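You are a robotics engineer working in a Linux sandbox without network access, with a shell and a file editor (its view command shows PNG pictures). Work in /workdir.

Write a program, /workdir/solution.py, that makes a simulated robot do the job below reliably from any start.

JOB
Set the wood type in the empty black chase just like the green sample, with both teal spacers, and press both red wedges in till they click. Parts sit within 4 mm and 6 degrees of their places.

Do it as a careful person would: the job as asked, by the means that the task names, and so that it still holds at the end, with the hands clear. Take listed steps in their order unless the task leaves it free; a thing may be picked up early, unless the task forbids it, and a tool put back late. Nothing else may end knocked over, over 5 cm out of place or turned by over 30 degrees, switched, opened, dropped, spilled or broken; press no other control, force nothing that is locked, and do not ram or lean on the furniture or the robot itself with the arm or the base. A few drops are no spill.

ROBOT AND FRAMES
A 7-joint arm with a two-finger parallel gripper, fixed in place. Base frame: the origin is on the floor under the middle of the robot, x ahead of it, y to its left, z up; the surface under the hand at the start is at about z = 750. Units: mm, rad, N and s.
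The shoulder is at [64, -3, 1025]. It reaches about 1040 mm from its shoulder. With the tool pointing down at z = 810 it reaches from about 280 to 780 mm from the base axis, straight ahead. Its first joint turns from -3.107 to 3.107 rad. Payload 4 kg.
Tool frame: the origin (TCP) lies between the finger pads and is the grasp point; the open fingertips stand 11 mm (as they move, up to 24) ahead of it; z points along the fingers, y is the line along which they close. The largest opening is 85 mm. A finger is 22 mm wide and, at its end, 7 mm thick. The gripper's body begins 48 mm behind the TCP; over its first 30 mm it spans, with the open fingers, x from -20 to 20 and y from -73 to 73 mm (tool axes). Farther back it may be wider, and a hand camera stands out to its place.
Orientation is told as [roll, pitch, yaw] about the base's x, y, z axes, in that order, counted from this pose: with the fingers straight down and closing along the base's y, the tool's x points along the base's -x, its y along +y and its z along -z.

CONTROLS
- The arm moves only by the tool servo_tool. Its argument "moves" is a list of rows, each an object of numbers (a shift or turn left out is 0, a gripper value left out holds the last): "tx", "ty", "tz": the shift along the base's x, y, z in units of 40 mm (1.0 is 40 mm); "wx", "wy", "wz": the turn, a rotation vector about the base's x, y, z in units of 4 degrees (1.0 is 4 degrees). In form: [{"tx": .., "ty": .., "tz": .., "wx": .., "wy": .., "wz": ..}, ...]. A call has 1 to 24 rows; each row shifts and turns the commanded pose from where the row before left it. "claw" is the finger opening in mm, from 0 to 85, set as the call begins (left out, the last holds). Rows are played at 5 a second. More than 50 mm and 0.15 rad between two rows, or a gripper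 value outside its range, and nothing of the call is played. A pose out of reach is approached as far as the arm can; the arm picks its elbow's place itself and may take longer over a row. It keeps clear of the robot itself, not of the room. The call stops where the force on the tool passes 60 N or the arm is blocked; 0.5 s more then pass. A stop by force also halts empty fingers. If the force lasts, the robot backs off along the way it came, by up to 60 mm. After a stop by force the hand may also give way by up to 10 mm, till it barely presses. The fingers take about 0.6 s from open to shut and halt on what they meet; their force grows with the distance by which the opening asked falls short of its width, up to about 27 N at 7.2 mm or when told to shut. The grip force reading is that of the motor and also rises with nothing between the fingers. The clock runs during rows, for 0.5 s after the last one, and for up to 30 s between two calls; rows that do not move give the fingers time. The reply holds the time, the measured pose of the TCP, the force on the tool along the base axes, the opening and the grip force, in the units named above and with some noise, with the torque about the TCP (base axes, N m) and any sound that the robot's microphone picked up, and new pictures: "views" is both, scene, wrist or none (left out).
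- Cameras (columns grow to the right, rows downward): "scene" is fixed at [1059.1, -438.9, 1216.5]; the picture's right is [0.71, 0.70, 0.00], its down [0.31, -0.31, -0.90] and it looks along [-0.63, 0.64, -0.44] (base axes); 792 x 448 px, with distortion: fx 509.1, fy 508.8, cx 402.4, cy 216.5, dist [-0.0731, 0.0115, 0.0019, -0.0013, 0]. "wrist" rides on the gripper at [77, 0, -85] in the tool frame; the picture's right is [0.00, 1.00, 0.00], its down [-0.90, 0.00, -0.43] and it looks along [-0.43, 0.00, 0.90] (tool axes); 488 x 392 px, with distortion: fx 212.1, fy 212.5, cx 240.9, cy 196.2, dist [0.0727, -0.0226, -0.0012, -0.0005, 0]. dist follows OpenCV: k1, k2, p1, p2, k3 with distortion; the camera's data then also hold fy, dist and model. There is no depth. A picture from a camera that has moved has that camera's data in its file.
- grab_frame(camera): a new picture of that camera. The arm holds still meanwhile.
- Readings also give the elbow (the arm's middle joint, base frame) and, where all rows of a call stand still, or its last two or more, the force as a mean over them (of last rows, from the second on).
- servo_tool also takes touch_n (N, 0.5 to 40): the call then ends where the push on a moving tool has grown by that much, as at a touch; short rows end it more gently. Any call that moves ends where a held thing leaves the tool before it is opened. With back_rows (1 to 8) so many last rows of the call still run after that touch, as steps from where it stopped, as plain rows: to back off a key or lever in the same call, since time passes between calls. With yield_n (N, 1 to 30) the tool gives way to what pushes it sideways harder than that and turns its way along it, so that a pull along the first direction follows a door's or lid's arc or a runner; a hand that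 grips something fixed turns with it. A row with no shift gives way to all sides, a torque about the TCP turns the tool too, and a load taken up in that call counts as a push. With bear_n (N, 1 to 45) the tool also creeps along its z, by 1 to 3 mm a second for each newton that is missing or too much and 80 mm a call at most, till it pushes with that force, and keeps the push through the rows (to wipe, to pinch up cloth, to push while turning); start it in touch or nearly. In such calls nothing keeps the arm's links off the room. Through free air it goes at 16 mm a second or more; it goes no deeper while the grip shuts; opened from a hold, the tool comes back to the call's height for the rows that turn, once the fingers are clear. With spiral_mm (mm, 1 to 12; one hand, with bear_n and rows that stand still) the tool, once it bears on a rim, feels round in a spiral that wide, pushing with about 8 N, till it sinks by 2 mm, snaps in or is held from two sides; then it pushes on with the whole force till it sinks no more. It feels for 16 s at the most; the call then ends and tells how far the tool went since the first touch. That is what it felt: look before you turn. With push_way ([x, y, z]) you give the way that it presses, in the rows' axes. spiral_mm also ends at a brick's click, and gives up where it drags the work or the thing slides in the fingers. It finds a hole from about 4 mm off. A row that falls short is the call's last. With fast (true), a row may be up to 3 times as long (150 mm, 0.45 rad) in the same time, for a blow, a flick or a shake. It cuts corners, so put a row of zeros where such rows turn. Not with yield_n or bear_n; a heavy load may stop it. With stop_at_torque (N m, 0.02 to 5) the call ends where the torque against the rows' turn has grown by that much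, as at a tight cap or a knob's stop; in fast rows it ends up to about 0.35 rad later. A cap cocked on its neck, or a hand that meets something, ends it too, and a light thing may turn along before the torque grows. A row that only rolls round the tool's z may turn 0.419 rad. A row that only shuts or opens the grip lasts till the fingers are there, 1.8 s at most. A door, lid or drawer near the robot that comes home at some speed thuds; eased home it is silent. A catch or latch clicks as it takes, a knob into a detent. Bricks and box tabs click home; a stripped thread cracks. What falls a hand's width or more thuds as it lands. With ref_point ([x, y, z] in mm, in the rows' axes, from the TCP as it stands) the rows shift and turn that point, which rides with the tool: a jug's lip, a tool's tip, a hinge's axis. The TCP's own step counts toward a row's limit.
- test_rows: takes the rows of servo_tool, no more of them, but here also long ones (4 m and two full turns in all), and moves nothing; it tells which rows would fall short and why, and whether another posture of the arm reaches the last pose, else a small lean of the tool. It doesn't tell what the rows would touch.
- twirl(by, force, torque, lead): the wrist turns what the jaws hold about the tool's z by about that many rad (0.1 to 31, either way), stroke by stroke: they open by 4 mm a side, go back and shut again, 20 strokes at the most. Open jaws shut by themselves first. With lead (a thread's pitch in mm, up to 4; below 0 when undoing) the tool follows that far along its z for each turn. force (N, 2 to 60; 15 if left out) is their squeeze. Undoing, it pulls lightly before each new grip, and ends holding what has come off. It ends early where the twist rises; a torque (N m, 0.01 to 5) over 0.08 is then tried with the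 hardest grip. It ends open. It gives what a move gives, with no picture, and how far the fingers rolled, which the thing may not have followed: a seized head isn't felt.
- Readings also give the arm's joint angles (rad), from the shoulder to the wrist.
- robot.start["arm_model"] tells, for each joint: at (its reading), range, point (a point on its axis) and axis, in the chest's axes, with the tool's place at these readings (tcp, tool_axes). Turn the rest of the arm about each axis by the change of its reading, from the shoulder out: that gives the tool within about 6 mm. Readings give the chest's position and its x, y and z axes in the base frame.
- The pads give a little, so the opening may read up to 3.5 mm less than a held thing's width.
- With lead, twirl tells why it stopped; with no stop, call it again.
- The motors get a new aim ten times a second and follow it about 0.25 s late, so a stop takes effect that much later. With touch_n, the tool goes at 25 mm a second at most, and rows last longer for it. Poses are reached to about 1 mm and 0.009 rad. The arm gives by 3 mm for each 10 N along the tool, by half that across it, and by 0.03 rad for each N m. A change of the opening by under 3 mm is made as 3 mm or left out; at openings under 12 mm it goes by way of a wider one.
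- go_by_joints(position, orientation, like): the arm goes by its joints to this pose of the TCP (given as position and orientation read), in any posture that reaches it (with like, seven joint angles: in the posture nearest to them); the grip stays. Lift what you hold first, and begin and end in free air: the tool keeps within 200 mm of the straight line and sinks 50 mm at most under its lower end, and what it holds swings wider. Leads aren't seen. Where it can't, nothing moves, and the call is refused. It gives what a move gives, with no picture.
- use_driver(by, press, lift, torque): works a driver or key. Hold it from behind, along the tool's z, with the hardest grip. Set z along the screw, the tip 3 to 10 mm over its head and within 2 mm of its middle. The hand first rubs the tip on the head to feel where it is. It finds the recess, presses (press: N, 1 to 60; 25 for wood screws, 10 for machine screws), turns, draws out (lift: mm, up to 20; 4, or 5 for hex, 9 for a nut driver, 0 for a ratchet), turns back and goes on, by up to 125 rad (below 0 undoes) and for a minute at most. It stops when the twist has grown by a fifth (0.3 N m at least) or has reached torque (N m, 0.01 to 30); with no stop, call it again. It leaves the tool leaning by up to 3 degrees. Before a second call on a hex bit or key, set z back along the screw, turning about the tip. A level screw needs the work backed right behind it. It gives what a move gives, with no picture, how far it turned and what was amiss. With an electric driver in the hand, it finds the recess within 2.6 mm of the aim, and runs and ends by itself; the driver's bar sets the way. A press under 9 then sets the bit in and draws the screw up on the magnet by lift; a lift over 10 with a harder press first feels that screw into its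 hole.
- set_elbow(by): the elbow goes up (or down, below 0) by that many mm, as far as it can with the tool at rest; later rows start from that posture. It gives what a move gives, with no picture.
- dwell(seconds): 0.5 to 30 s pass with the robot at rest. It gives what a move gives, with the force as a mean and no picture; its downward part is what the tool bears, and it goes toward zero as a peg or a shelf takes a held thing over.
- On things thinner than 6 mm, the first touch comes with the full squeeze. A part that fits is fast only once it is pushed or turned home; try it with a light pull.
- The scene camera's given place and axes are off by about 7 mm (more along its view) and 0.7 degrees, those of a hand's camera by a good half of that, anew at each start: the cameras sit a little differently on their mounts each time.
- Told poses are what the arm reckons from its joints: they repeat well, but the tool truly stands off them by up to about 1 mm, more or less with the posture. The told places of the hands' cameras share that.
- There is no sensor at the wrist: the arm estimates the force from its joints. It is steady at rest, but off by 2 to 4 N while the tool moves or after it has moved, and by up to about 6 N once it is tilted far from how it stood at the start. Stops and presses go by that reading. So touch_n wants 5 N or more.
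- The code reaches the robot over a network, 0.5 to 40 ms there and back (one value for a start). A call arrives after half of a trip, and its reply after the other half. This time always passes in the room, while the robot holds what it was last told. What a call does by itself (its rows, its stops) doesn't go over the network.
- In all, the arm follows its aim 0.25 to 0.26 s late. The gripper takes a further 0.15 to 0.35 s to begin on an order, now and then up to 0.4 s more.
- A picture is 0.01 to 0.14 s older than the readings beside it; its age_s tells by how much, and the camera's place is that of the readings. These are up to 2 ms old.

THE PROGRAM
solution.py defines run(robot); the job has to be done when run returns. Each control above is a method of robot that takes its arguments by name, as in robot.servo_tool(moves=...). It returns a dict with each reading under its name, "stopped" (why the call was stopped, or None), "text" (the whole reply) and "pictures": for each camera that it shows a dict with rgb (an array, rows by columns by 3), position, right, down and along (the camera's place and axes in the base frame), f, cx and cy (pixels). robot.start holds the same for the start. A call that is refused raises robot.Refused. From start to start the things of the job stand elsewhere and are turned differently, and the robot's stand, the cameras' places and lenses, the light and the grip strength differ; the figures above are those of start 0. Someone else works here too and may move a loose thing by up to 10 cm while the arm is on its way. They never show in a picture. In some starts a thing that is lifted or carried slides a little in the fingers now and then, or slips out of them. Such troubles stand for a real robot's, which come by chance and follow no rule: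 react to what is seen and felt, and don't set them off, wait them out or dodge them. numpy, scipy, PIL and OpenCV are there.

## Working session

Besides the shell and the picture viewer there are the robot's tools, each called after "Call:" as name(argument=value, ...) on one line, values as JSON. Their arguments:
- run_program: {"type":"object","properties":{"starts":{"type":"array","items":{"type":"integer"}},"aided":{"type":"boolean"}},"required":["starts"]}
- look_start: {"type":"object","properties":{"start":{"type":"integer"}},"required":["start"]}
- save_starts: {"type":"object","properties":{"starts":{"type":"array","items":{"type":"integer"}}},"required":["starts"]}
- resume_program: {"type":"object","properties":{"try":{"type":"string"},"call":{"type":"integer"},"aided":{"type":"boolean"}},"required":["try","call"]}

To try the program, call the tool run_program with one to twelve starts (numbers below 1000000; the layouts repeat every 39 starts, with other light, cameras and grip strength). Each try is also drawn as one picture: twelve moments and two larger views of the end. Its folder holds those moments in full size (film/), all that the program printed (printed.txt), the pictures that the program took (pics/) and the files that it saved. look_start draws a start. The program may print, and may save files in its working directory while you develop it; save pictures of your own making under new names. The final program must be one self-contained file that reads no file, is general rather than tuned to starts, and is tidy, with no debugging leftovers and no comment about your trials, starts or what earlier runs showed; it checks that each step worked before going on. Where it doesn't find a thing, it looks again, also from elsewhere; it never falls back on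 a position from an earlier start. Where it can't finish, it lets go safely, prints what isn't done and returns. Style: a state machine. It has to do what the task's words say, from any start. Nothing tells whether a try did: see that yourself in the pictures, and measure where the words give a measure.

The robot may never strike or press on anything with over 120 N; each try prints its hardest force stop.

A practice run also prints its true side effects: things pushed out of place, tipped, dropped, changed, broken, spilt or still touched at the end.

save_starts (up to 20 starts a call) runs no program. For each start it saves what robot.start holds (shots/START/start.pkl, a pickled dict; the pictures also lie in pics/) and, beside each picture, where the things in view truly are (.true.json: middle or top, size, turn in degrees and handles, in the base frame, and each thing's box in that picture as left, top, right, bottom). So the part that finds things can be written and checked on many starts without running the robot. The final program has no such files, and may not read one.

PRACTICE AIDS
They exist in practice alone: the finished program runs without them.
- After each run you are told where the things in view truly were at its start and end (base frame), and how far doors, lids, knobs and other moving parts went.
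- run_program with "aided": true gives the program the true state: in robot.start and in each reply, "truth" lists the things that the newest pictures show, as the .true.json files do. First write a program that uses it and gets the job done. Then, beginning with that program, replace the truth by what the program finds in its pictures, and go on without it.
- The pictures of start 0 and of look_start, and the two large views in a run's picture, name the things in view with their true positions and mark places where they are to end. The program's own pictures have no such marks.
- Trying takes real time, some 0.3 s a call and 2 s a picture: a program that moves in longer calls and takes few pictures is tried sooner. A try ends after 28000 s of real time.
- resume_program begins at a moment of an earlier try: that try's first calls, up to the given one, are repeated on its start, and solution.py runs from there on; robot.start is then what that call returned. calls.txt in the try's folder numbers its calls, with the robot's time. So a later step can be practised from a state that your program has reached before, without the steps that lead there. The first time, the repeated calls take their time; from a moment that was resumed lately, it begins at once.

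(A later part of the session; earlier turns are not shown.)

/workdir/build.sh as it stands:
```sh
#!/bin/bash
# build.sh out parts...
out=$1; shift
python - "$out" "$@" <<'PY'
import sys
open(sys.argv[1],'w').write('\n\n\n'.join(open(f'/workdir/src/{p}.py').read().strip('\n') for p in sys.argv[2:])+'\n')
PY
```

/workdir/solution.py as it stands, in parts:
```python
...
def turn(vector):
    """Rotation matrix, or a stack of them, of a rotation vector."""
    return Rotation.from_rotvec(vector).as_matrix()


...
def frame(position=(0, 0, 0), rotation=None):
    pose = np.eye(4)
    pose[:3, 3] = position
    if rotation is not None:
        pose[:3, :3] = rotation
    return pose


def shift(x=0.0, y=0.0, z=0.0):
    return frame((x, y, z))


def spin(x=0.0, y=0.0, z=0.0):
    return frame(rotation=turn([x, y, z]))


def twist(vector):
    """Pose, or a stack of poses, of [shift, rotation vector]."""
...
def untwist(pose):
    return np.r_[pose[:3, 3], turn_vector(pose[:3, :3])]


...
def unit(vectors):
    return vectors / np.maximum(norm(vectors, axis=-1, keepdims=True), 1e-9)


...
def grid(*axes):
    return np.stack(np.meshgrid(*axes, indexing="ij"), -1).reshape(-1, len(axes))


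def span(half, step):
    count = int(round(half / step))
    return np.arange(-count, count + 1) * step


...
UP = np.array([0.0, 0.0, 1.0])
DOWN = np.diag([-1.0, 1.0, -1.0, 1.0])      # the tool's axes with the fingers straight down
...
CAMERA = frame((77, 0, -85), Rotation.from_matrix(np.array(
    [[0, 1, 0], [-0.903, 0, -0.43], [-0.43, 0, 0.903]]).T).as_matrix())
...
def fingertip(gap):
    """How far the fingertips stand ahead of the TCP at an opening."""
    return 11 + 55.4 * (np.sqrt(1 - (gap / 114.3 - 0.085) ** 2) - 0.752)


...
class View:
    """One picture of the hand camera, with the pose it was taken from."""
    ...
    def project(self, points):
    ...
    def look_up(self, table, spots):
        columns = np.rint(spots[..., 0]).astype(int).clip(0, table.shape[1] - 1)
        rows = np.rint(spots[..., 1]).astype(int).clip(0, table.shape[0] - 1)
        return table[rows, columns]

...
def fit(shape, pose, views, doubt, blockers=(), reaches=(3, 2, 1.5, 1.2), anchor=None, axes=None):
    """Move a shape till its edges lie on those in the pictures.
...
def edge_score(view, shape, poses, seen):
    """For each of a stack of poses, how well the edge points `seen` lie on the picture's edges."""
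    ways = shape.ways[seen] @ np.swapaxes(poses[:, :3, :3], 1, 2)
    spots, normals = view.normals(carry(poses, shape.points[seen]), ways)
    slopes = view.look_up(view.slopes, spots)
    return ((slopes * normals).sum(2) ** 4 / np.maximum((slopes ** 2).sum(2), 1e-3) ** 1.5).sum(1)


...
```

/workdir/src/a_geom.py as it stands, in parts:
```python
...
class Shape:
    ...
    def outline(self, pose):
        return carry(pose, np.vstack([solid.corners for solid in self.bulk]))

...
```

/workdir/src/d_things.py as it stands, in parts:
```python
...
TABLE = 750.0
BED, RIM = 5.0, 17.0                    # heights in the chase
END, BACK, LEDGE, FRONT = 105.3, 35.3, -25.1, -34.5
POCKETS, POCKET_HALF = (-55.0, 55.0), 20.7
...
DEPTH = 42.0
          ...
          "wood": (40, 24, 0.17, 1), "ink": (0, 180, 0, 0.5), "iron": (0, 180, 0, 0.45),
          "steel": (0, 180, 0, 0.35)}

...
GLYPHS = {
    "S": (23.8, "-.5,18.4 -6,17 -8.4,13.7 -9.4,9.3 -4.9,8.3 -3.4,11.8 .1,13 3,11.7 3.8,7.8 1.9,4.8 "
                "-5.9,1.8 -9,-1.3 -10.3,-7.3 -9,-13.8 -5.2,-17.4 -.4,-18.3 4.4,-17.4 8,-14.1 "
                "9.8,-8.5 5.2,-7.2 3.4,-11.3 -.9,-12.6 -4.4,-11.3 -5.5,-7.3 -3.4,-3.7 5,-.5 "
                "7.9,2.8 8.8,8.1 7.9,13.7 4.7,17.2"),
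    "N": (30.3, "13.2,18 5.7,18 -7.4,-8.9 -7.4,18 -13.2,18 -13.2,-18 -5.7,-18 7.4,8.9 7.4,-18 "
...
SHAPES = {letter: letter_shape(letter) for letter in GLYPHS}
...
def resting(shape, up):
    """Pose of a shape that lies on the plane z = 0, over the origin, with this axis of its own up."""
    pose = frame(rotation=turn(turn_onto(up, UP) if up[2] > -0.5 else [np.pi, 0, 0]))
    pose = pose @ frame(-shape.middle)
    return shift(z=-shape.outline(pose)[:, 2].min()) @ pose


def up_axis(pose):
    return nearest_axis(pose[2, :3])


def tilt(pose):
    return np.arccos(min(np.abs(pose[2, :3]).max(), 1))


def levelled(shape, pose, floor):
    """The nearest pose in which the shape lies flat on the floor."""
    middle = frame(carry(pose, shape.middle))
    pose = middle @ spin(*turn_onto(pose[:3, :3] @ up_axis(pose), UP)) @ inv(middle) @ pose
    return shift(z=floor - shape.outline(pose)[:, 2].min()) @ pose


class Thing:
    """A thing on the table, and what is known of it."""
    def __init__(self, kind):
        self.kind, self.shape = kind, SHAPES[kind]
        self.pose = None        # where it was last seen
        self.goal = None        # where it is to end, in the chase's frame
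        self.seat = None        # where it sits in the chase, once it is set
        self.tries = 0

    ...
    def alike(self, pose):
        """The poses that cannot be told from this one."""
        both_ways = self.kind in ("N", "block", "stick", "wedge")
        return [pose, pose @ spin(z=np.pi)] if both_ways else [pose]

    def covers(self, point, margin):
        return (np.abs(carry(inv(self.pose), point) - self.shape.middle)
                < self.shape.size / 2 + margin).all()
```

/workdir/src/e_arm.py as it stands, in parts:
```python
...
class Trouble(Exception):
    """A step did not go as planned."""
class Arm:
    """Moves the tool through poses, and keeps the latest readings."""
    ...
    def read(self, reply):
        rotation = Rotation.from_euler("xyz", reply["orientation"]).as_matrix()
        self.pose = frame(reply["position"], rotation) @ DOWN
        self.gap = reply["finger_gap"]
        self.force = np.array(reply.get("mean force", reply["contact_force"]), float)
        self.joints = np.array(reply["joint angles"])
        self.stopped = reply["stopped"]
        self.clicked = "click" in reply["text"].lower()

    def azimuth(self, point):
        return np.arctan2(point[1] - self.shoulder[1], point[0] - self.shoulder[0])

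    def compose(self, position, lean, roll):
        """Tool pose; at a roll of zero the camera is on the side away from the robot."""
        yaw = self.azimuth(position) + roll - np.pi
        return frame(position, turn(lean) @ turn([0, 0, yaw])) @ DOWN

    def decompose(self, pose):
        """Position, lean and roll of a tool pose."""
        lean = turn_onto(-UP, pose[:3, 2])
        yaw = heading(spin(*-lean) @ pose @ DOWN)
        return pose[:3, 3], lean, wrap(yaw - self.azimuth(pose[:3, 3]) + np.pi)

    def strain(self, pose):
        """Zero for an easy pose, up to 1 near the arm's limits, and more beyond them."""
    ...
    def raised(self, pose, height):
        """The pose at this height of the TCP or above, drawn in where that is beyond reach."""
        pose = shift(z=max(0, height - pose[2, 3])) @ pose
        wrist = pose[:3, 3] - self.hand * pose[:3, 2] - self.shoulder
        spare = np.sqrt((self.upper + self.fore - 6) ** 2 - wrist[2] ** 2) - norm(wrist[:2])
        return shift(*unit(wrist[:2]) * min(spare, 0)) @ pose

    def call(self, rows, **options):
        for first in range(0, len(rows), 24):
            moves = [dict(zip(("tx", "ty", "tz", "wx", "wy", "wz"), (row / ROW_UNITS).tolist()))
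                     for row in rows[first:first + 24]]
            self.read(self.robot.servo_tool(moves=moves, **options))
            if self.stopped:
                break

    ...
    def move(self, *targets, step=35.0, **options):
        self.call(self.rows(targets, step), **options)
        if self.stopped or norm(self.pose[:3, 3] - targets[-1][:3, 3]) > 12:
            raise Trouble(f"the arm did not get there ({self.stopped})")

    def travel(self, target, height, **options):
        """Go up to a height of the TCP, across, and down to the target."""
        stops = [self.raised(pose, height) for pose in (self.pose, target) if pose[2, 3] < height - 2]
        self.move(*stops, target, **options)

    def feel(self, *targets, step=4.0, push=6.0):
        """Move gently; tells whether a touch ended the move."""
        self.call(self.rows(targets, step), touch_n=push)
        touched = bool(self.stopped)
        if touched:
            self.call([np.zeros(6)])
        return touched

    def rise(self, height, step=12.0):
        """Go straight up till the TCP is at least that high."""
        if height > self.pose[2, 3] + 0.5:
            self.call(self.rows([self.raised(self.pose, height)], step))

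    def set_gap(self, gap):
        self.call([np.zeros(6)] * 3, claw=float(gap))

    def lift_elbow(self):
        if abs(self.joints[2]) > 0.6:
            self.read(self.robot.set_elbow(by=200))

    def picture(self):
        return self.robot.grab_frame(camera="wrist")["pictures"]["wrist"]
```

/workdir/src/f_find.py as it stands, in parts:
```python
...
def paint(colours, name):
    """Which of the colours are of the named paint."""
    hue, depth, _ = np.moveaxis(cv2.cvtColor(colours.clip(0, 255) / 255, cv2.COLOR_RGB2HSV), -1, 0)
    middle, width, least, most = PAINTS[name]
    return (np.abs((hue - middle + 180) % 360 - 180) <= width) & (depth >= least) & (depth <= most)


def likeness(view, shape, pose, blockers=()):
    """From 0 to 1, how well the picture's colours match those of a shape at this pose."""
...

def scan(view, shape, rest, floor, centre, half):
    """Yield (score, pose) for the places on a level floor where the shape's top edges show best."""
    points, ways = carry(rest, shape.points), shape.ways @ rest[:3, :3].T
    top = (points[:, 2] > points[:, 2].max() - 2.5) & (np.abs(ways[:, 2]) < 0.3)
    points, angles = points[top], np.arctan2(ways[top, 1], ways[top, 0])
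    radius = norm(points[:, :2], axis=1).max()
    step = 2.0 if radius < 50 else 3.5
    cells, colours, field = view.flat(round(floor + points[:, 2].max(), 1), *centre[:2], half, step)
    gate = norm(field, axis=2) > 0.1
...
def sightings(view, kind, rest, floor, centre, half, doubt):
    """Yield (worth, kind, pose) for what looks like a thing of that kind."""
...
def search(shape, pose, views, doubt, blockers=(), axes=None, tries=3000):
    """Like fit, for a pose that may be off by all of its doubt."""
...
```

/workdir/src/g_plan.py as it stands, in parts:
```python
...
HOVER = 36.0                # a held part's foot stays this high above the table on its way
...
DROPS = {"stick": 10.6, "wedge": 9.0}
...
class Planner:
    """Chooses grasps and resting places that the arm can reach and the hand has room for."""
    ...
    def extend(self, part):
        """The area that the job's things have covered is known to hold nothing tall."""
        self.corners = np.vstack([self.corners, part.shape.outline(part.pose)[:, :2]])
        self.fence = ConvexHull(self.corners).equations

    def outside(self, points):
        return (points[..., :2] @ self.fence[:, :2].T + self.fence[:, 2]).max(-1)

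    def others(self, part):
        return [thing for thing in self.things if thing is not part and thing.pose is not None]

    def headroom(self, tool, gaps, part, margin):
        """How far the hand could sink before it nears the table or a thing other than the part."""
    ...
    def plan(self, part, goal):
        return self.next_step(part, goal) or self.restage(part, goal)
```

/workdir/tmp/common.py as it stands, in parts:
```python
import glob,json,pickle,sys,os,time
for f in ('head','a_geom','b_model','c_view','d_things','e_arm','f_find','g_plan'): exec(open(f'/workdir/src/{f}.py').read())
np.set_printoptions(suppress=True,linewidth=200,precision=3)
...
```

```bash
cd /workdir && cat > src/h_eyes.py <<'EOF'
# ---------------------------------------------------------------- looking

TRANSIT = TABLE + 105       # the empty hand's height on its way
ON_TABLE = [4, 4, 1.5, 0.03, 0.03, 0.1]
NEARBY = [7, 7, 3, 0.1, 0.1, 0.15]
ANYHOW = [14, 14, 10, 0.6, 0.6, 0.4]
IN_HAND = [6, 1, 6, 0.015, 0.3, 0.015]

# Azimuth in degrees and distance from the shoulder of the camera's stops, for two rounds.
SURVEYS = ([(azimuth, 700) for azimuth in range(-10, 81, 18)]
           + [(azimuth, 480) for azimuth in range(86, 0, -28)],
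           [(azimuth, 590) for azimuth in range(-30, 111, 20)]
           + [(azimuth, 430) for azimuth in range(100, -13, -28)]
           + [(azimuth, 780) for azimuth in range(-18, 91, 18)])


class Eyes:
    """Takes pictures with the hand camera and keeps the things' poses up to date."""

    def __init__(self, arm, planner, chase):
        self.arm, self.planner, self.chase = arm, planner, chase
        self.things = planner.things
        self.mount = np.eye(4)

    def snap(self):
        view = View(self.arm.picture(), self.arm.gap, self.mount)
        dbg_snap(self, view)  #DBG
        return view

    def visit(self, tool):
        self.arm.travel(tool, TRANSIT, claw=85.0)
        self.arm.lift_elbow()
        return self.snap()

    def survey(self, stops):
        views = []
        for azimuth, radius in stops:
            way = turn([0, 0, np.radians(azimuth)])[:, 0]
            eye = np.r_[(self.arm.shoulder + radius * way)[:2], TABLE + 285]
            tool = self.arm.compose(eye, 0.4 * np.cross(way, UP), 0)
            views.append(self.visit(tool @ frame(-CAMERA[:3, 3])))
        return views

    def look(self, point, height=190, aside=(0, 0), roll=None):
        """A picture of a point, with the camera that high above the table and so far aside."""
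        eye = np.r_[point[:2] + aside, TABLE + height]
        now = self.arm.decompose(self.arm.pose)[2]
        rolls = span(2.1, 0.7) if roll is None else [roll]
        options = []
        for outward, across, roll in product(span(0.6, 0.2), span(0.4, 0.2), rolls):
            lean = turn([0, 0, self.arm.azimuth(eye)]) @ [across, -outward, 0]
            tool = self.arm.compose(eye, lean, roll) @ frame(-CAMERA[:3, 3])
            x, y, z = carry(inv(tool @ CAMERA), point)
            off = np.hypot(x, y + 0.25 * z) / max(z, 1)
            options.append((4 * off ** 2 + 0.5 * norm(lean) + 0.15 * abs(roll - now), tool))
        for _, tool in sorted(options, key=lambda option: option[0]):
            if self.arm.strain(tool) < 0.7 and self.planner.headroom(tool, [85], None, 5.0) > 20:
                return self.visit(tool)
        if height > 400:
            raise Trouble("there is no place to look from")
        return self.look(point - 25 * unit(point - self.arm.shoulder), height + 30, aside)

    def blockers(self, thing):
        return [other.body for other in self.planner.others(thing)
                if norm(other.middle - thing.middle)
                < 25 + (norm(other.shape.size) + norm(thing.shape.size)) / 2]

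    def spot(self, views, wanted, least=0.42, ups=None):
        """Search the pictures for things on the table, and return those that are found."""
        kinds = {(thing.kind, tuple(up)) for thing in wanted for up in ups or [thing.up]}
        seen = [sighting for view in views for kind, up in sorted(kinds) for sighting in sightings(
            view, kind, resting(SHAPES[kind], np.array(up)), TABLE, view.eye,
            min(290, round(1.2 * (view.eye[2] - TABLE))), ON_TABLE)]
        found = []
        for worth, kind, pose in sorted(seen, key=lambda sighting: -sighting[0]):
            middle = carry(pose, SHAPES[kind].middle)
            there = [thing for thing in self.things
                     if thing.pose is not None and thing.covers(middle, 6)]
            for thing in there or wanted:
                if worth > least and thing.kind == kind and thing in wanted and thing not in found:
                    if there or thing.pose is None or not self.has_twin(thing):
                        dbg('spot', kind, worth, middle, None if thing.pose is None else norm(middle - thing.middle))  #DBG
                        self.put(thing, pose)
                        found.append(thing)
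                        break
        return found

    def has_twin(self, thing):
        return sum(other.kind == thing.kind and other.seat is None for other in self.things) > 1

    def put(self, thing, pose):
        """Note a thing's pose; what is set in the chase goes with the chase."""
        if tilt(pose) < 0.045 and abs(thing.shape.outline(pose)[:, 2].min() - TABLE) < 2:
            pose = levelled(thing.shape, pose, TABLE)
        thing.pose, thing.up = pose, up_axis(pose)
        if thing.kind != "sample":
            self.planner.extend(thing)
        for other in self.things:
            if thing is self.chase and other.seat is not None:
                other.pose = pose @ other.seat

    def measure(self, thing, views, doubt, pose=None, tries=3000):
        """The thing's pose near the one expected, or None if the pictures do not bear it out."""
        blockers = self.blockers(thing)
        found = search(thing.shape, thing.pose if pose is None else pose, views, doubt, blockers,
                       tries=tries)
        worth = min(support(view, thing.shape, found.pose, blockers) for view in views)
        colour = max(likeness(view, thing.shape, found.pose, blockers) for view in views)
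        dbg('measure', thing.kind, len(views), 'sup', found.support, found.count, 'worst', worth, 'col', colour, 'd', dbg_diff(thing.pose, found.pose))  #DBG
        return found if found.support > 0.58 and worth > 0.45 and colour > 0.55 else None

    def confirm(self, thing, views, doubt=NEARBY, tries=3000):
        found = self.measure(thing, views, doubt, tries=tries)
        if found:
            self.put(thing, found.pose)
        return bool(found)

    def settle_ends(self, part, views):
        """Decide between the part's pose and the turned ones that look much like it."""
        middle = frame(part.shape.middle)
        axis = [np.pi, 0, 0] if part.kind == "wedge" else [0, 0, np.pi]
        blockers = self.blockers(part)
        fits = [search(part.shape, pose, views, [2, 2, 1, 0.03, 0.03, 0.04], blockers, tries=500)
                for pose in (part.pose, part.pose @ middle @ spin(*axis) @ inv(middle))]
        dbg('ends', part.kind, [(round(f.support, 3), f.count) for f in fits])  #DBG
        self.put(part, max(fits, key=lambda found: found.support).pose)

    def chase_in(self, views):
        """The chase's pose as these pictures show it, or None if it is not where it was."""
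        blockers = [thing.body for thing in self.planner.others(self.chase)]
        for doubt, tries in (([2, 2, 1.5, 0.005, 0.005, 0.01], 300), ([9, 9, 1.5, 0.005, 0.005, 0.07], 4000)):
            found = search(self.chase.shape, self.chase.pose, views, doubt, blockers, tries=tries)
            dbg('chase', found.support, found.count, dbg_diff(self.chase.pose, found.pose))  #DBG
            if found.support > 0.55 and found.count > 40:
                self.put(self.chase, found.pose)
                return found.pose
        return None

    def in_hand(self, part, view):
        """The tool's pose in the frame of the part that it holds, or None."""
        axes = frame(part.middle, view.tool[:3, :3])
        doubt = np.array(IN_HAND) * [1, 1, 1, 1, min(1, 70 / part.shape.size[0]), 1]
        found = search(part.shape, part.pose, [view], doubt, axes=axes, tries=6000)
        dbg('in_hand', part.kind, found.support, found.count, untwist(inv(axes) @ found.pose @ inv(part.pose) @ axes) * [1, 1, 1, 57.3, 57.3, 57.3], found.spread * [1, 1, 1, 57.3, 57.3, 57.3])  #DBG
        return inv(found.pose) @ view.tool if found.support > 0.5 else None

    def read_row(self, sample, views):
        """The kinds of type in the sample from left to right, or None if they cannot be read."""
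        places = {}
        for kind in [*GLYPHS, "block"]:
            shape = SHAPES[kind]
            poses = sample.pose @ twist(grid(span(END - 8, 0.7), BACK - DEPTH / 2 + span(2, 1),
                                             [BED], [0], [0], [0]))
            top = np.flatnonzero(shape.points[:, 2] == shape.points[:, 2].max())[::2]
            scores = sum(edge_score(view, shape, poses, top) for view in views)
            ranked = [poses[index] for index in np.argsort(-scores)[:400:4]]
            pose = next((pose for pose in ranked
                         if max(likeness(view, shape, pose) for view in views) > 0.8), None)
            if pose is None:
                return None
            places[kind] = (inv(sample.pose) @ pose)[0, 3]
        row = sorted(places, key=places.get)
        dbg('row', {k: round(v, 1) for k, v in places.items()})  #DBG
        gaps = [places[b] - places[a] - (SHAPES[a].size[0] + SHAPES[b].size[0]) / 2
                for a, b in zip(row, row[1:])]
        return row if np.abs(gaps).max() < 5 else None

    def bare(self, views, spots):
        """Those of the spots round which the pictures show nothing but the table."""
        votes = np.zeros(len(spots))
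        ring = grid(span(24, 4), span(24, 4), [0])
        points = np.insert(spots, 2, TABLE, axis=1)[:, None] + ring
        for view in views:
            pixels = view.project(points)
            seen = view.look_up(view.clear, pixels).all(1)
            plain = paint(view.look_up(view.image, pixels), "table").mean(1) > 0.97
            votes += seen * np.where(plain, 1, -0.5)
        return spots[votes > 0]
EOF
cat > src/i_job.py <<'EOF'
# ---------------------------------------------------------------- the job

class Job:
    """The state machine: each state does one step, checks it and returns the next state."""

    def __init__(self, robot):
        self.arm = Arm(robot)
        self.chase, self.sample = Thing("chase"), Thing("sample")
        self.parts = [Thing(kind) for kind in [*GLYPHS, "block", "stick", "wedge", "wedge"]]
        self.planner = Planner(self.arm, [self.chase, self.sample, *self.parts])
        self.eyes = Eyes(self.arm, self.planner, self.chase)
        self.row = None             # the type and the block, from left to right
        self.calibrated = False
        self.views = []
        self.part = self.plan = self.hold = None
        self.clicked = set()
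        self.surveys = self.troubles = 0

    def run(self):
        state = self.survey
        while state:
            dbg('==', state.__name__, self.part and self.part.kind)  #DBG
            try:
                state = state()
            except (Trouble, self.arm.robot.Refused) as trouble:
                print(f"{state.__name__}: {trouble}")
                dbg('TROUBLE', trouble)  #DBG
                self.troubles += 1
                state = self.recover if self.troubles < 30 else self.finish if self.troubles < 33 else None

    def loose(self):
        return [part for part in self.parts if part.seat is None]

    # ---- getting to know the table

    def survey(self):
        self.surveys += 1
        if self.surveys > 7:
            return self.finish
        self.views = self.eyes.survey(SURVEYS[(self.surveys - 1) % 2])
        return self.take_stock if self.calibrated else self.calibrate

    def calibrate(self):
        """Find out from the chase how the camera sits on the hand."""
        self.chase.pose = None
        if not self.eyes.spot(self.views, [self.chase], 0.35):
            return self.survey
        middle = self.chase.middle
        outward = unit((middle - self.arm.shoulder)[:2])
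        views = [self.eyes.look(middle, 230, turn([0, 0, way])[:2, :2] @ outward * 70, roll)
                 for way, roll in ((0, -2), (2.5, -1.2), (0, 0), (np.pi, 0), (-2.5, 1.2), (0, 2))]
        pose = calibrate(self.chase.shape, levelled(self.chase.shape, self.chase.pose, TABLE),
                         views, self.eyes.mount)
        if pose is None:
            return self.survey
        dbg('mount', untwist(self.eyes.mount) * [1, 1, 1, 57.3, 57.3, 57.3], untwist(pose) * [1, 1, 1, 57.3, 57.3, 57.3])  #DBG
        self.eyes.put(self.chase, pose)
        self.calibrated = True
        return self.take_stock

    def take_stock(self):
        if self.sample.pose is None:
            self.eyes.spot(self.views, [self.sample], 0.25)
        if self.sample.pose is None:
            return self.survey
        self.eyes.spot(self.views, self.loose())
        if any(part.pose is None for part in self.parts):
            return self.survey
        if not self.row:
            spots = grid(*(np.arange(low, high, 15.0) for low, high in zip(
                self.planner.corners.min(0), self.planner.corners.max(0))))
            self.planner.spots = self.eyes.bare(self.views, spots[self.planner.outside(spots) < -15])
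        return self.choose if self.row else self.read_sample

    def read_sample(self):
        """Read the order of the type from the sample, and give each part its goal."""
        inward = unit((self.arm.shoulder - self.sample.middle)[:2])
        views = [self.eyes.look(self.sample.middle, 250, inward * 30)]
        found = search(self.sample.shape, self.sample.pose, views, [8, 8, 1, 0.005, 0.005, 0.05])
        self.eyes.put(self.sample, found.pose)
        kinds = self.eyes.read_row(self.sample, views)
        if not kinds:
            self.sample.pose = None
            return self.survey
        parts = {part.kind: part for part in self.parts}
        self.row, edge = [parts[kind] for kind in kinds], -END
        for part in self.row:
            part.goal = shift(edge + 0.12 + part.shape.size[0] / 2, BACK - DEPTH / 2, BED)
            edge += 0.12 + part.shape.size[0]
        parts["stick"].goal = shift(0, BACK - DEPTH - 0.2 - SHAPES["stick"].size[1] / 2, BED)
        for wedge, x in zip(self.parts[-2:], POCKETS):
            wedge.goal = shift(x, FRONT + 0.9 + wedge.shape.size[1] / 2, BED)
        self.parts = self.row + self.parts[-3:]
        return self.choose

    # ---- one part

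    def choose(self):
        if not self.loose():
            return self.press
        self.part = self.loose()[0]
        return self.locate

    def locate(self):
        part = self.part
        part.tries += 1
        if part.tries > 10:
            return self.finish
        self.views = [self.eyes.look(part.middle)]
        if not self.eyes.confirm(part, self.views):
            return self.seek
        self.eyes.spot(self.views, [other for other in self.loose() if other is not part], 0.55)
        if part.kind == "wedge":
            self.views += [self.eyes.look(part.middle, 150, part.pose[:2, 0] * side)
                           for side in (-90, 90)]
            if not self.eyes.confirm(part, self.views):
                return self.locate
        if part.kind in ("wedge", "S"):
            self.eyes.settle_ends(part, self.views)
        return self.approach

    def seek(self):
        """The part is not where it was: look round that place, then all over the table."""
        part, last = self.part, self.part.pose
        middle = part.middle
        self.views.append(self.eyes.look(middle, 190, (60, -60)))
        if self.eyes.confirm(part, self.views, ANYHOW, 30000):
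            return self.approach
        self.views.append(self.eyes.look(middle, 300))
        part.pose = None
        if self.eyes.spot(self.views, [part]):
            return self.locate
        part.pose = last
        return self.survey

    def approach(self):
        """Bring the open jaws over the part, and see that it is still there."""
        part = self.part
        self.plan = self.planner.plan(part, self.chase.pose @ part.goal)
        if not self.plan:
            raise Trouble(f"there is no way to take the {part.kind}")
        dbg('plan', self.plan.cost, self.plan.final, self.plan.opening, untwist(self.plan.grasp.pick @ DOWN), untwist(self.plan.target))  #DBG
        tool = part.pose @ self.plan.grasp.pick
        self.arm.travel(self.arm.raised(tool, tool[2, 3] + 45), TRANSIT, claw=float(self.plan.opening))
        self.arm.lift_elbow()
        if not self.eyes.confirm(part, self.views + [self.eyes.snap()], [2, 2, 2, 0.05, 0.05, 0.05]):
            return self.locate
        return self.grip

    def grip(self):
        part, grasp = self.part, self.plan.grasp
        tool = part.pose @ grasp.pick
        self.arm.move(shift(z=20) @ tool)
        if self.arm.feel(tool) and self.arm.pose[2, 3] > tool[2, 3] + 1.5:
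            raise Trouble(f"the fingers met something beside the {part.kind}")
        self.arm.set_gap(0)
        dbg('grip', self.arm.gap, dbg_diff(tool, self.arm.pose), self.arm.force)  #DBG
        if abs(self.arm.gap - grasp.width + 0.7) > 3:
            raise Trouble(f"the jaws did not get the {part.kind}")
        self.hold = grasp.hold
        return self.carry

    def over(self, pose):
        """The tool's pose with the held part at its carrying height over a pose."""
        height = HOVER + (24 if self.part.kind == "stick" else 0)
        return shift(z=TABLE + height - self.part.shape.outline(pose)[:, 2].min()) @ pose @ self.hold

    def target(self):
        """Where the held part is to be set down."""
        if not self.plan.final:
            return self.plan.target
        return min(self.part.alike(self.chase.pose @ self.part.goal), key=lambda pose: norm(
            pose[:3, :3] - self.plan.target[:3, :3]))

    def held(self):
        self.part.pose = self.arm.pose @ inv(self.hold)
        return self.part.pose

    def carry(self):
        part, target = self.part, self.target()
        start = self.over(self.held())
        self.arm.rise(start[2, 3])
        if self.arm.stopped:
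            raise Trouble(f"the {part.kind} did not come up ({self.arm.stopped})")
        low = shift(z=TABLE + HOVER - part.shape.outline(target)[:, 2].min()) @ target @ self.hold
        self.arm.travel(self.arm.raised(low, 0), self.over(target)[2, 3], step=25.0)
        return self.inspect

    def inspect(self):
        """See how the part lies in the jaws, and where the chase is under it."""
        part = self.part
        view = self.eyes.snap()
        self.held()
        hold = self.eyes.in_hand(part, view)
        if hold is None:
            raise Trouble(f"the {part.kind} is not seen in the jaws")
        self.hold = hold @ inv(view.tool) @ self.arm.pose
        self.held()
        if not self.plan.final:
            return self.set_down
        self.seen_chase = self.eyes.chase_in([view])
        if self.seen_chase is None:
            raise Trouble("the chase is not where it was")
        return self.insert

    def set_down(self):
        part, target = self.part, self.target()
        self.arm.move(shift(z=12) @ target @ self.hold)
        self.arm.feel(shift(z=-0.5) @ target @ self.hold, step=2.5)
        dbg('set_down', dbg_diff(target, self.held()), self.arm.stopped, self.arm.force)  #DBG
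        if self.held()[2, 3] > target[2, 3] + 5:
            raise Trouble(f"something is under the {part.kind}")
        self.release()
        self.eyes.put(part, levelled(part.shape, part.pose, TABLE))
        return self.locate

    def release(self):
        self.held()
        self.arm.set_gap(self.plan.grasp.width + 7)
        self.hold = None
        self.arm.rise(self.arm.pose[2, 3] + 45)

    def way_in(self, drop):
        """The part's poses on its way in, as offsets from its goal along the chase's axes."""
        part = self.part
        if part not in self.row:
            half = part.shape.size[0] / 2
            slant, aside = spin(y=-3 / half), -1.5 if part.kind == "stick" else 0
            high = max(RIM - BED + 0.8, drop + 1)
            wall = half - (END if part.kind == "stick" else POCKET_HALF)
            return [shift(2.5, aside, HOVER - BED - 4) @ slant, shift(2.5, aside, high) @ slant,
                    shift(wall + 0.2, aside, high) @ slant, shift(wall / 2, aside, drop),
                    shift(0, 0, drop)]
        before = self.row[self.row.index(part) - 1]
        aside = 2.5 if part is self.row[0] else 2.5 + max(0, before.seat[0, 3] - before.goal[0, 3])
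        way = [shift(aside, -2.5, HOVER - BED)]
        if part is self.row[-1]:
            way += [shift(x, -2.5, RIM - BED + 2.5) for x in (aside, 0)]
            aside = 0.7
        return way + [shift(aside, -2.5, drop), shift(0, 0, drop)]

    def insert(self):
        part, target = self.part, self.target()
        drop = self.planner.drop(part, self.plan.grasp._replace(hold=self.hold), target)
        dbg('drop', drop)  #DBG
        if drop > DROPS.get(part.kind, 3.5) + 1.5 or self.arm.strain(target @ self.hold) > 1.2:
            raise Trouble(f"the {part.kind} lies badly in the jaws")
        goal = self.seen_chase @ part.goal
        turned = frame(rotation=inv(self.chase.pose)[:3, :3] @ target[:3, :3])
        first, *way = [goal @ step @ turned @ self.hold for step in self.way_in(max(drop, 1.0))]
        self.arm.move(first)
        for tool in way:
            touched = self.arm.feel(tool, step=3.0)
            dbg('leg', dbg_diff(goal @ turned, self.held()), dbg_diff(tool, self.arm.pose)[:3], self.arm.stopped, self.arm.force)  #DBG
            if touched and self.arm.pose[2, 3] > max(tool[2, 3], way[-1][2, 3] + 2) + 1.5:
                raise Trouble(f"the {part.kind} met something on its way in")
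        self.release()
        return self.verify

    def verify(self):
        part = self.part
        view = self.eyes.snap()
        part.pose = self.target()
        chase = self.eyes.chase_in([view])
        found = chase is not None and self.eyes.measure(part, [view], [3, 3, 2, 0.03, 0.03, 0.07])
        if not found:
            return self.locate
        seat = min(part.alike(inv(chase) @ found.pose), key=lambda pose: -pose[0, 0])
        dbg('seat', part.kind, dbg_diff(part.goal, seat))  #DBG
        part.seat = seat
        self.eyes.put(self.chase, chase)
        return self.choose

    # ---- locking up

    def press(self):
        wedges = [wedge for wedge in self.parts[-2:] if wedge not in self.clicked]
        if not wedges:
            return self.finish
        wedge = self.part = wedges[0]
        wedge.tries += 1
        if wedge.tries > 12:
            return self.finish
        top = self.chase.pose @ wedge.goal @ shift(z=wedge.shape.size[2])
        tools = [top @ spin(z=yaw) @ DOWN @ spin(y=lean) @ shift(z=-fingertip(0) - 11 * abs(np.sin(lean)))
                 for lean in span(0.27, 0.09) for yaw in (0, np.pi)]
        tool = min(tools, key=lambda tool: self.planner.strain(tool) + 4 * tilt(tool))
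        self.arm.travel(shift(z=22) @ tool, TRANSIT, claw=0.0)
        self.arm.feel(shift(z=-2) @ tool)
        dbg('touch', dbg_diff(tool, self.arm.pose), self.arm.stopped, self.arm.force, self.arm.clicked)  #DBG
        for _ in range(16):
            if self.arm.clicked or self.arm.force[2] > 42:
                break
            self.arm.call([np.r_[0, 0, -1.5, 0, 0, 0]])
            dbg('press', dbg_diff(tool, self.arm.pose), self.arm.stopped, self.arm.force, self.arm.clicked)  #DBG
        if self.arm.clicked:
            self.clicked.add(wedge)
        self.arm.rise(TRANSIT)
        if wedge not in self.clicked:
            raise Trouble("the wedge did not click")
        return self.press

    def recover(self):
        self.arm.set_gap(min(85, self.arm.gap + 8))
        if self.hold is not None:
            self.eyes.put(self.part, levelled(self.part.shape, self.held(), TABLE))
        self.hold = None
        self.arm.rise(TRANSIT)
        return self.finish

    def finish(self):
        self.arm.rise(TRANSIT)
        self.eyes.look(self.chase.middle, 230)
        left = [f"set the {part.kind}" for part in self.loose()]
        left += ["press a wedge home"] * (2 - len(self.clicked))
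        print("Not done: " + ", ".join(left) + "." if left else "Done.")


def run(robot):
    Job(robot).run()
EOF
cat > src/z_dbg.py <<'EOF'
import pickle as _pk, time as _tm, os as _os, glob as _gl
_DBG={}
def _fmt(a):
    if isinstance(a,np.ndarray): return '['+' '.join('%.1f'%x for x in a.ravel())+']'
    if isinstance(a,(float,np.floating)): return '%.2f'%a
    return str(a)
def dbg(*a):
    with open('debug.txt','a') as f: f.write(' '.join(_fmt(x) for x in a)+'\n')
def dbg_diff(a,b):
    return untwist(inv(a)@b)*[1,1,1,57.3,57.3,57.3]
def dbg_snap(eyes,view):
    n=_DBG['n']=_DBG.get('n',0)+1
    dbg('snap',n,'cpu',_tm.process_time())
    with open('states.pkl','ab') as f: _pk.dump((n,view.told,view.gap,eyes.mount.copy(),[(t.kind,t.pose,t.seat is not None) for t in eyes.things]),f)
EOF
python - <<'EOF'
p='/workdir/src/f_find.py'; s=open(p).read()
s=s.replace('''def scan(''','''def support(view, shape, pose, blockers):
    """The share of the shape's visible edges that the picture shows."""
    return fit(shape, pose, [view], [0.7, 0.7, 0.7, 0.002, 0.002, 0.002], blockers, (1.5, 1.2)).support


def scan(''')
open(p,'w').write(s)
p='/workdir/src/d_things.py'; s=open(p).read()
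s=s.replace('''          "steel": (0, 180, 0, 0.35)}''','''          "steel": (0, 180, 0, 0.35), "table": (27, 22, 0.12, 1)}''')
s=s.replace('''        self.goal = None ''','''        self.up = np.eye(3)[1 if kind == "wedge" else 2]    # which of its axes points up
        self.goal = None ''')
open(p,'w').write(s)
p='/workdir/src/g_plan.py'; s=open(p).read()
s=s.replace('''part.shape.outline(part.pose)[:, :2]])
        self.fence = ConvexHull(self.corners).equations''','''part.shape.outline(part.pose)[:, :2]])
        hull = ConvexHull(self.corners)
        self.corners, self.fence = self.corners[hull.vertices], hull.equations''')
open(p,'w').write(s)
p='/workdir/src/e_arm.py'; s=open(p).read()
s=s.replace('''        self.clicked = "click" in reply["text"].lower()
''','''        self.clicked = "click" in reply["text"].lower()
        if self.stopped or 'sound' in reply["text"].lower(): dbg('REPLY', self.stopped, [l for l in reply["text"].split('\\n') if 'sound' in l.lower()], 't', reply['time'])  #DBG
''')
open(p,'w').write(s)
EOF
cat > mk.sh <<'EOF'
#!/bin/bash
cd /workdir; ./build.sh solution.py head z_dbg a_geom b_model c_view d_things e_arm f_find g_plan h_eyes i_job && python -c "import solution"
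EOF
chmod +x mk.sh; ./mk.sh; sed -i "s/for f in ('head',/for f in ('head','z_dbg',/; s/'g_plan')/'g_plan','h_eyes')/" tmp/common.py; python -m pyflakes solution.py 2>&1 | head
```

```text
python3.13: No module named pyflakes
```

Call:
run_program(starts=[41,59])

```text
start 41: the program ran to its end; ended at 653 s after 344 calls; force stops 0; side effects: none; picture: runs/013_start41/film.png
truly, at the start (base frame, mm): black chase middle [574.0, 278.0, 758.0], turned -63.0 degrees; letter d block middle [486.0, 422.0, 762.0], turned -34.0 degrees; letter g block middle [361.0, 368.0, 762.0], turned -29.0 degrees; letter s block middle [285.0, 518.0, 762.0], turned -111.0 degrees; letter a block middle [300.0, 388.0, 762.0], turned -132.0 degrees; letter n block middle [194.0, 613.0, 762.0], turned 4.0 degrees; letter e block middle [415.0, 237.0, 762.0], turned 170.0 degrees; letter r block middle [206.0, 436.0, 762.0], turned -152.0 degrees; spacing block middle [845.0, 156.0, 760.0], turned 130.0 degrees; spacing stick middle [713.0, -26.0, 760.0], turned 108.0 degrees; red wedge middle [475.0, 194.0, 756.0], turned 145.0 degrees; red wedge middle [750.0, 136.0, 756.0], turned -173.0 degrees; red flat brush middle [724.0, 357.0, 758.0], turned -41.0 degrees; wooden paste brush middle [558.0, 502.0, 758.0], turned -43.0 degrees
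truly, at the end (base frame, mm): black chase middle [575.0, 278.0, 758.0], turned -63.0 degrees; letter d block middle [580.0, 299.0, 767.0], turned -63.0 degrees; letter g block middle [619.0, 221.0, 767.0], turned -63.0 degrees; letter s block middle [545.0, 367.0, 767.0], turned -63.0 degrees; letter a block middle [605.0, 249.0, 767.0], turned -63.0 degrees; letter n block middle [557.0, 343.0, 767.0], turned 117.0 degrees; letter e block middle [569.0, 320.0, 767.0], turned -63.0 degrees; letter r block middle [592.0, 275.0, 767.0], turned -63.0 degrees; spacing block middle [630.0, 200.0, 765.0], turned -63.0 degrees; spacing stick middle [562.0, 272.0, 765.0], turned 117.0 degrees; red wedge middle [574.0, 216.0, 768.0], turned -64.0 degrees; red wedge middle [525.0, 314.0, 767.0], turned -63.0 degrees; red flat brush middle [724.0, 357.0, 758.0], turned -41.0 degrees; wooden paste brush middle [558.0, 502.0, 758.0], turned -43.0 degrees; cream cover board middle [788.0, 417.0, 754.0], turned -42.0 degrees; green paint dish middle [884.0, 319.0, 762.0], turned -45.0 degrees
truly, parts that move: right table drawer slides from 0 (shut) to 320 (open) mm: 0 at the start, 0 to 0 on the way, 0 at the end; left table drawer slides from 0 (shut) to 320 (open) mm: 0 at the start, 0 to 0 on the way, 0 at the end
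press: the wedge did not click
Not done: press a wedge home, press a wedge home.

start 59: the program ran to its end; ended at 630 s after 319 calls; force stops 0; side effects: none; picture: runs/013_start59/film.png
truly, at the start (base frame, mm): black chase middle [644.0, 151.0, 758.0], turned -50.0 degrees; letter d block middle [513.0, 341.0, 762.0], turned -47.0 degrees; letter g block middle [499.0, 420.0, 762.0], turned -137.0 degrees; letter s block middle [458.0, 252.0, 762.0], turned 72.0 degrees; letter a block middle [229.0, 424.0, 762.0], turned -32.0 degrees; letter n block middle [360.0, 235.0, 762.0], turned -129.0 degrees; letter e block middle [334.0, 304.0, 762.0], turned -35.0 degrees; letter r block middle [432.0, 205.0, 762.0], turned 37.0 degrees; spacing block middle [773.0, 36.0, 760.0], turned 35.0 degrees; spacing stick middle [566.0, 73.0, 760.0], turned 131.0 degrees; red wedge middle [836.0, 93.0, 756.0], turned -9.0 degrees; red wedge middle [710.0, -70.0, 756.0], turned -98.0 degrees; bone folder middle [466.0, 538.0, 756.0], turned -37.0 degrees; left table drawer middle [409.0, 409.0, 658.0], slid to 0.0 (shut 0.0, open 320.0); blue glued book block middle [136.0, 575.0, 786.0], turned 48.0 degrees; wooden paste brush middle [594.0, 396.0, 758.0], turned -43.0 degrees
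truly, at the end (base frame, mm): black chase middle [644.0, 151.0, 758.0], turned -50.0 degrees; letter d block middle [644.0, 173.0, 767.0], turned -50.0 degrees; letter g block middle [700.0, 107.0, 767.0], turned -50.0 degrees; letter s block middle [594.0, 232.0, 767.0], turned -50.0 degrees; letter a block middle [680.0, 130.0, 767.0], turned -50.0 degrees; letter n block middle [612.0, 211.0, 767.0], turned 130.0 degrees; letter e block middle [628.0, 191.0, 767.0], turned -50.0 degrees; letter r block middle [661.0, 152.0, 767.0], turned -50.0 degrees; spacing block middle [715.0, 88.0, 765.0], turned 130.0 degrees; spacing stick middle [633.0, 142.0, 765.0], turned 130.0 degrees; red wedge middle [587.0, 176.0, 768.0], turned 131.0 degrees; red wedge middle [658.0, 91.0, 768.0], turned -50.0 degrees; red flat brush middle [760.0, 251.0, 758.0], turned -41.0 degrees; wooden paste brush middle [594.0, 396.0, 758.0], turned -43.0 degrees; cream cover board middle [824.0, 310.0, 754.0], turned -42.0 degrees; grey cover board middle [704.0, 421.0, 754.0], turned -42.0 degrees
truly, parts that move: left table drawer slides from 0 (shut) to 320 (open) mm: 0 at the start, 0 to 0 on the way, 0 at the end; right table drawer slides from 0 (shut) to 320 (open) mm: 0 at the start, 0 to 0 on the way, 0 at the end
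insert: the wedge lies badly in the jaws
Not done: set the wedge, press a wedge home, press a wedge home.
```

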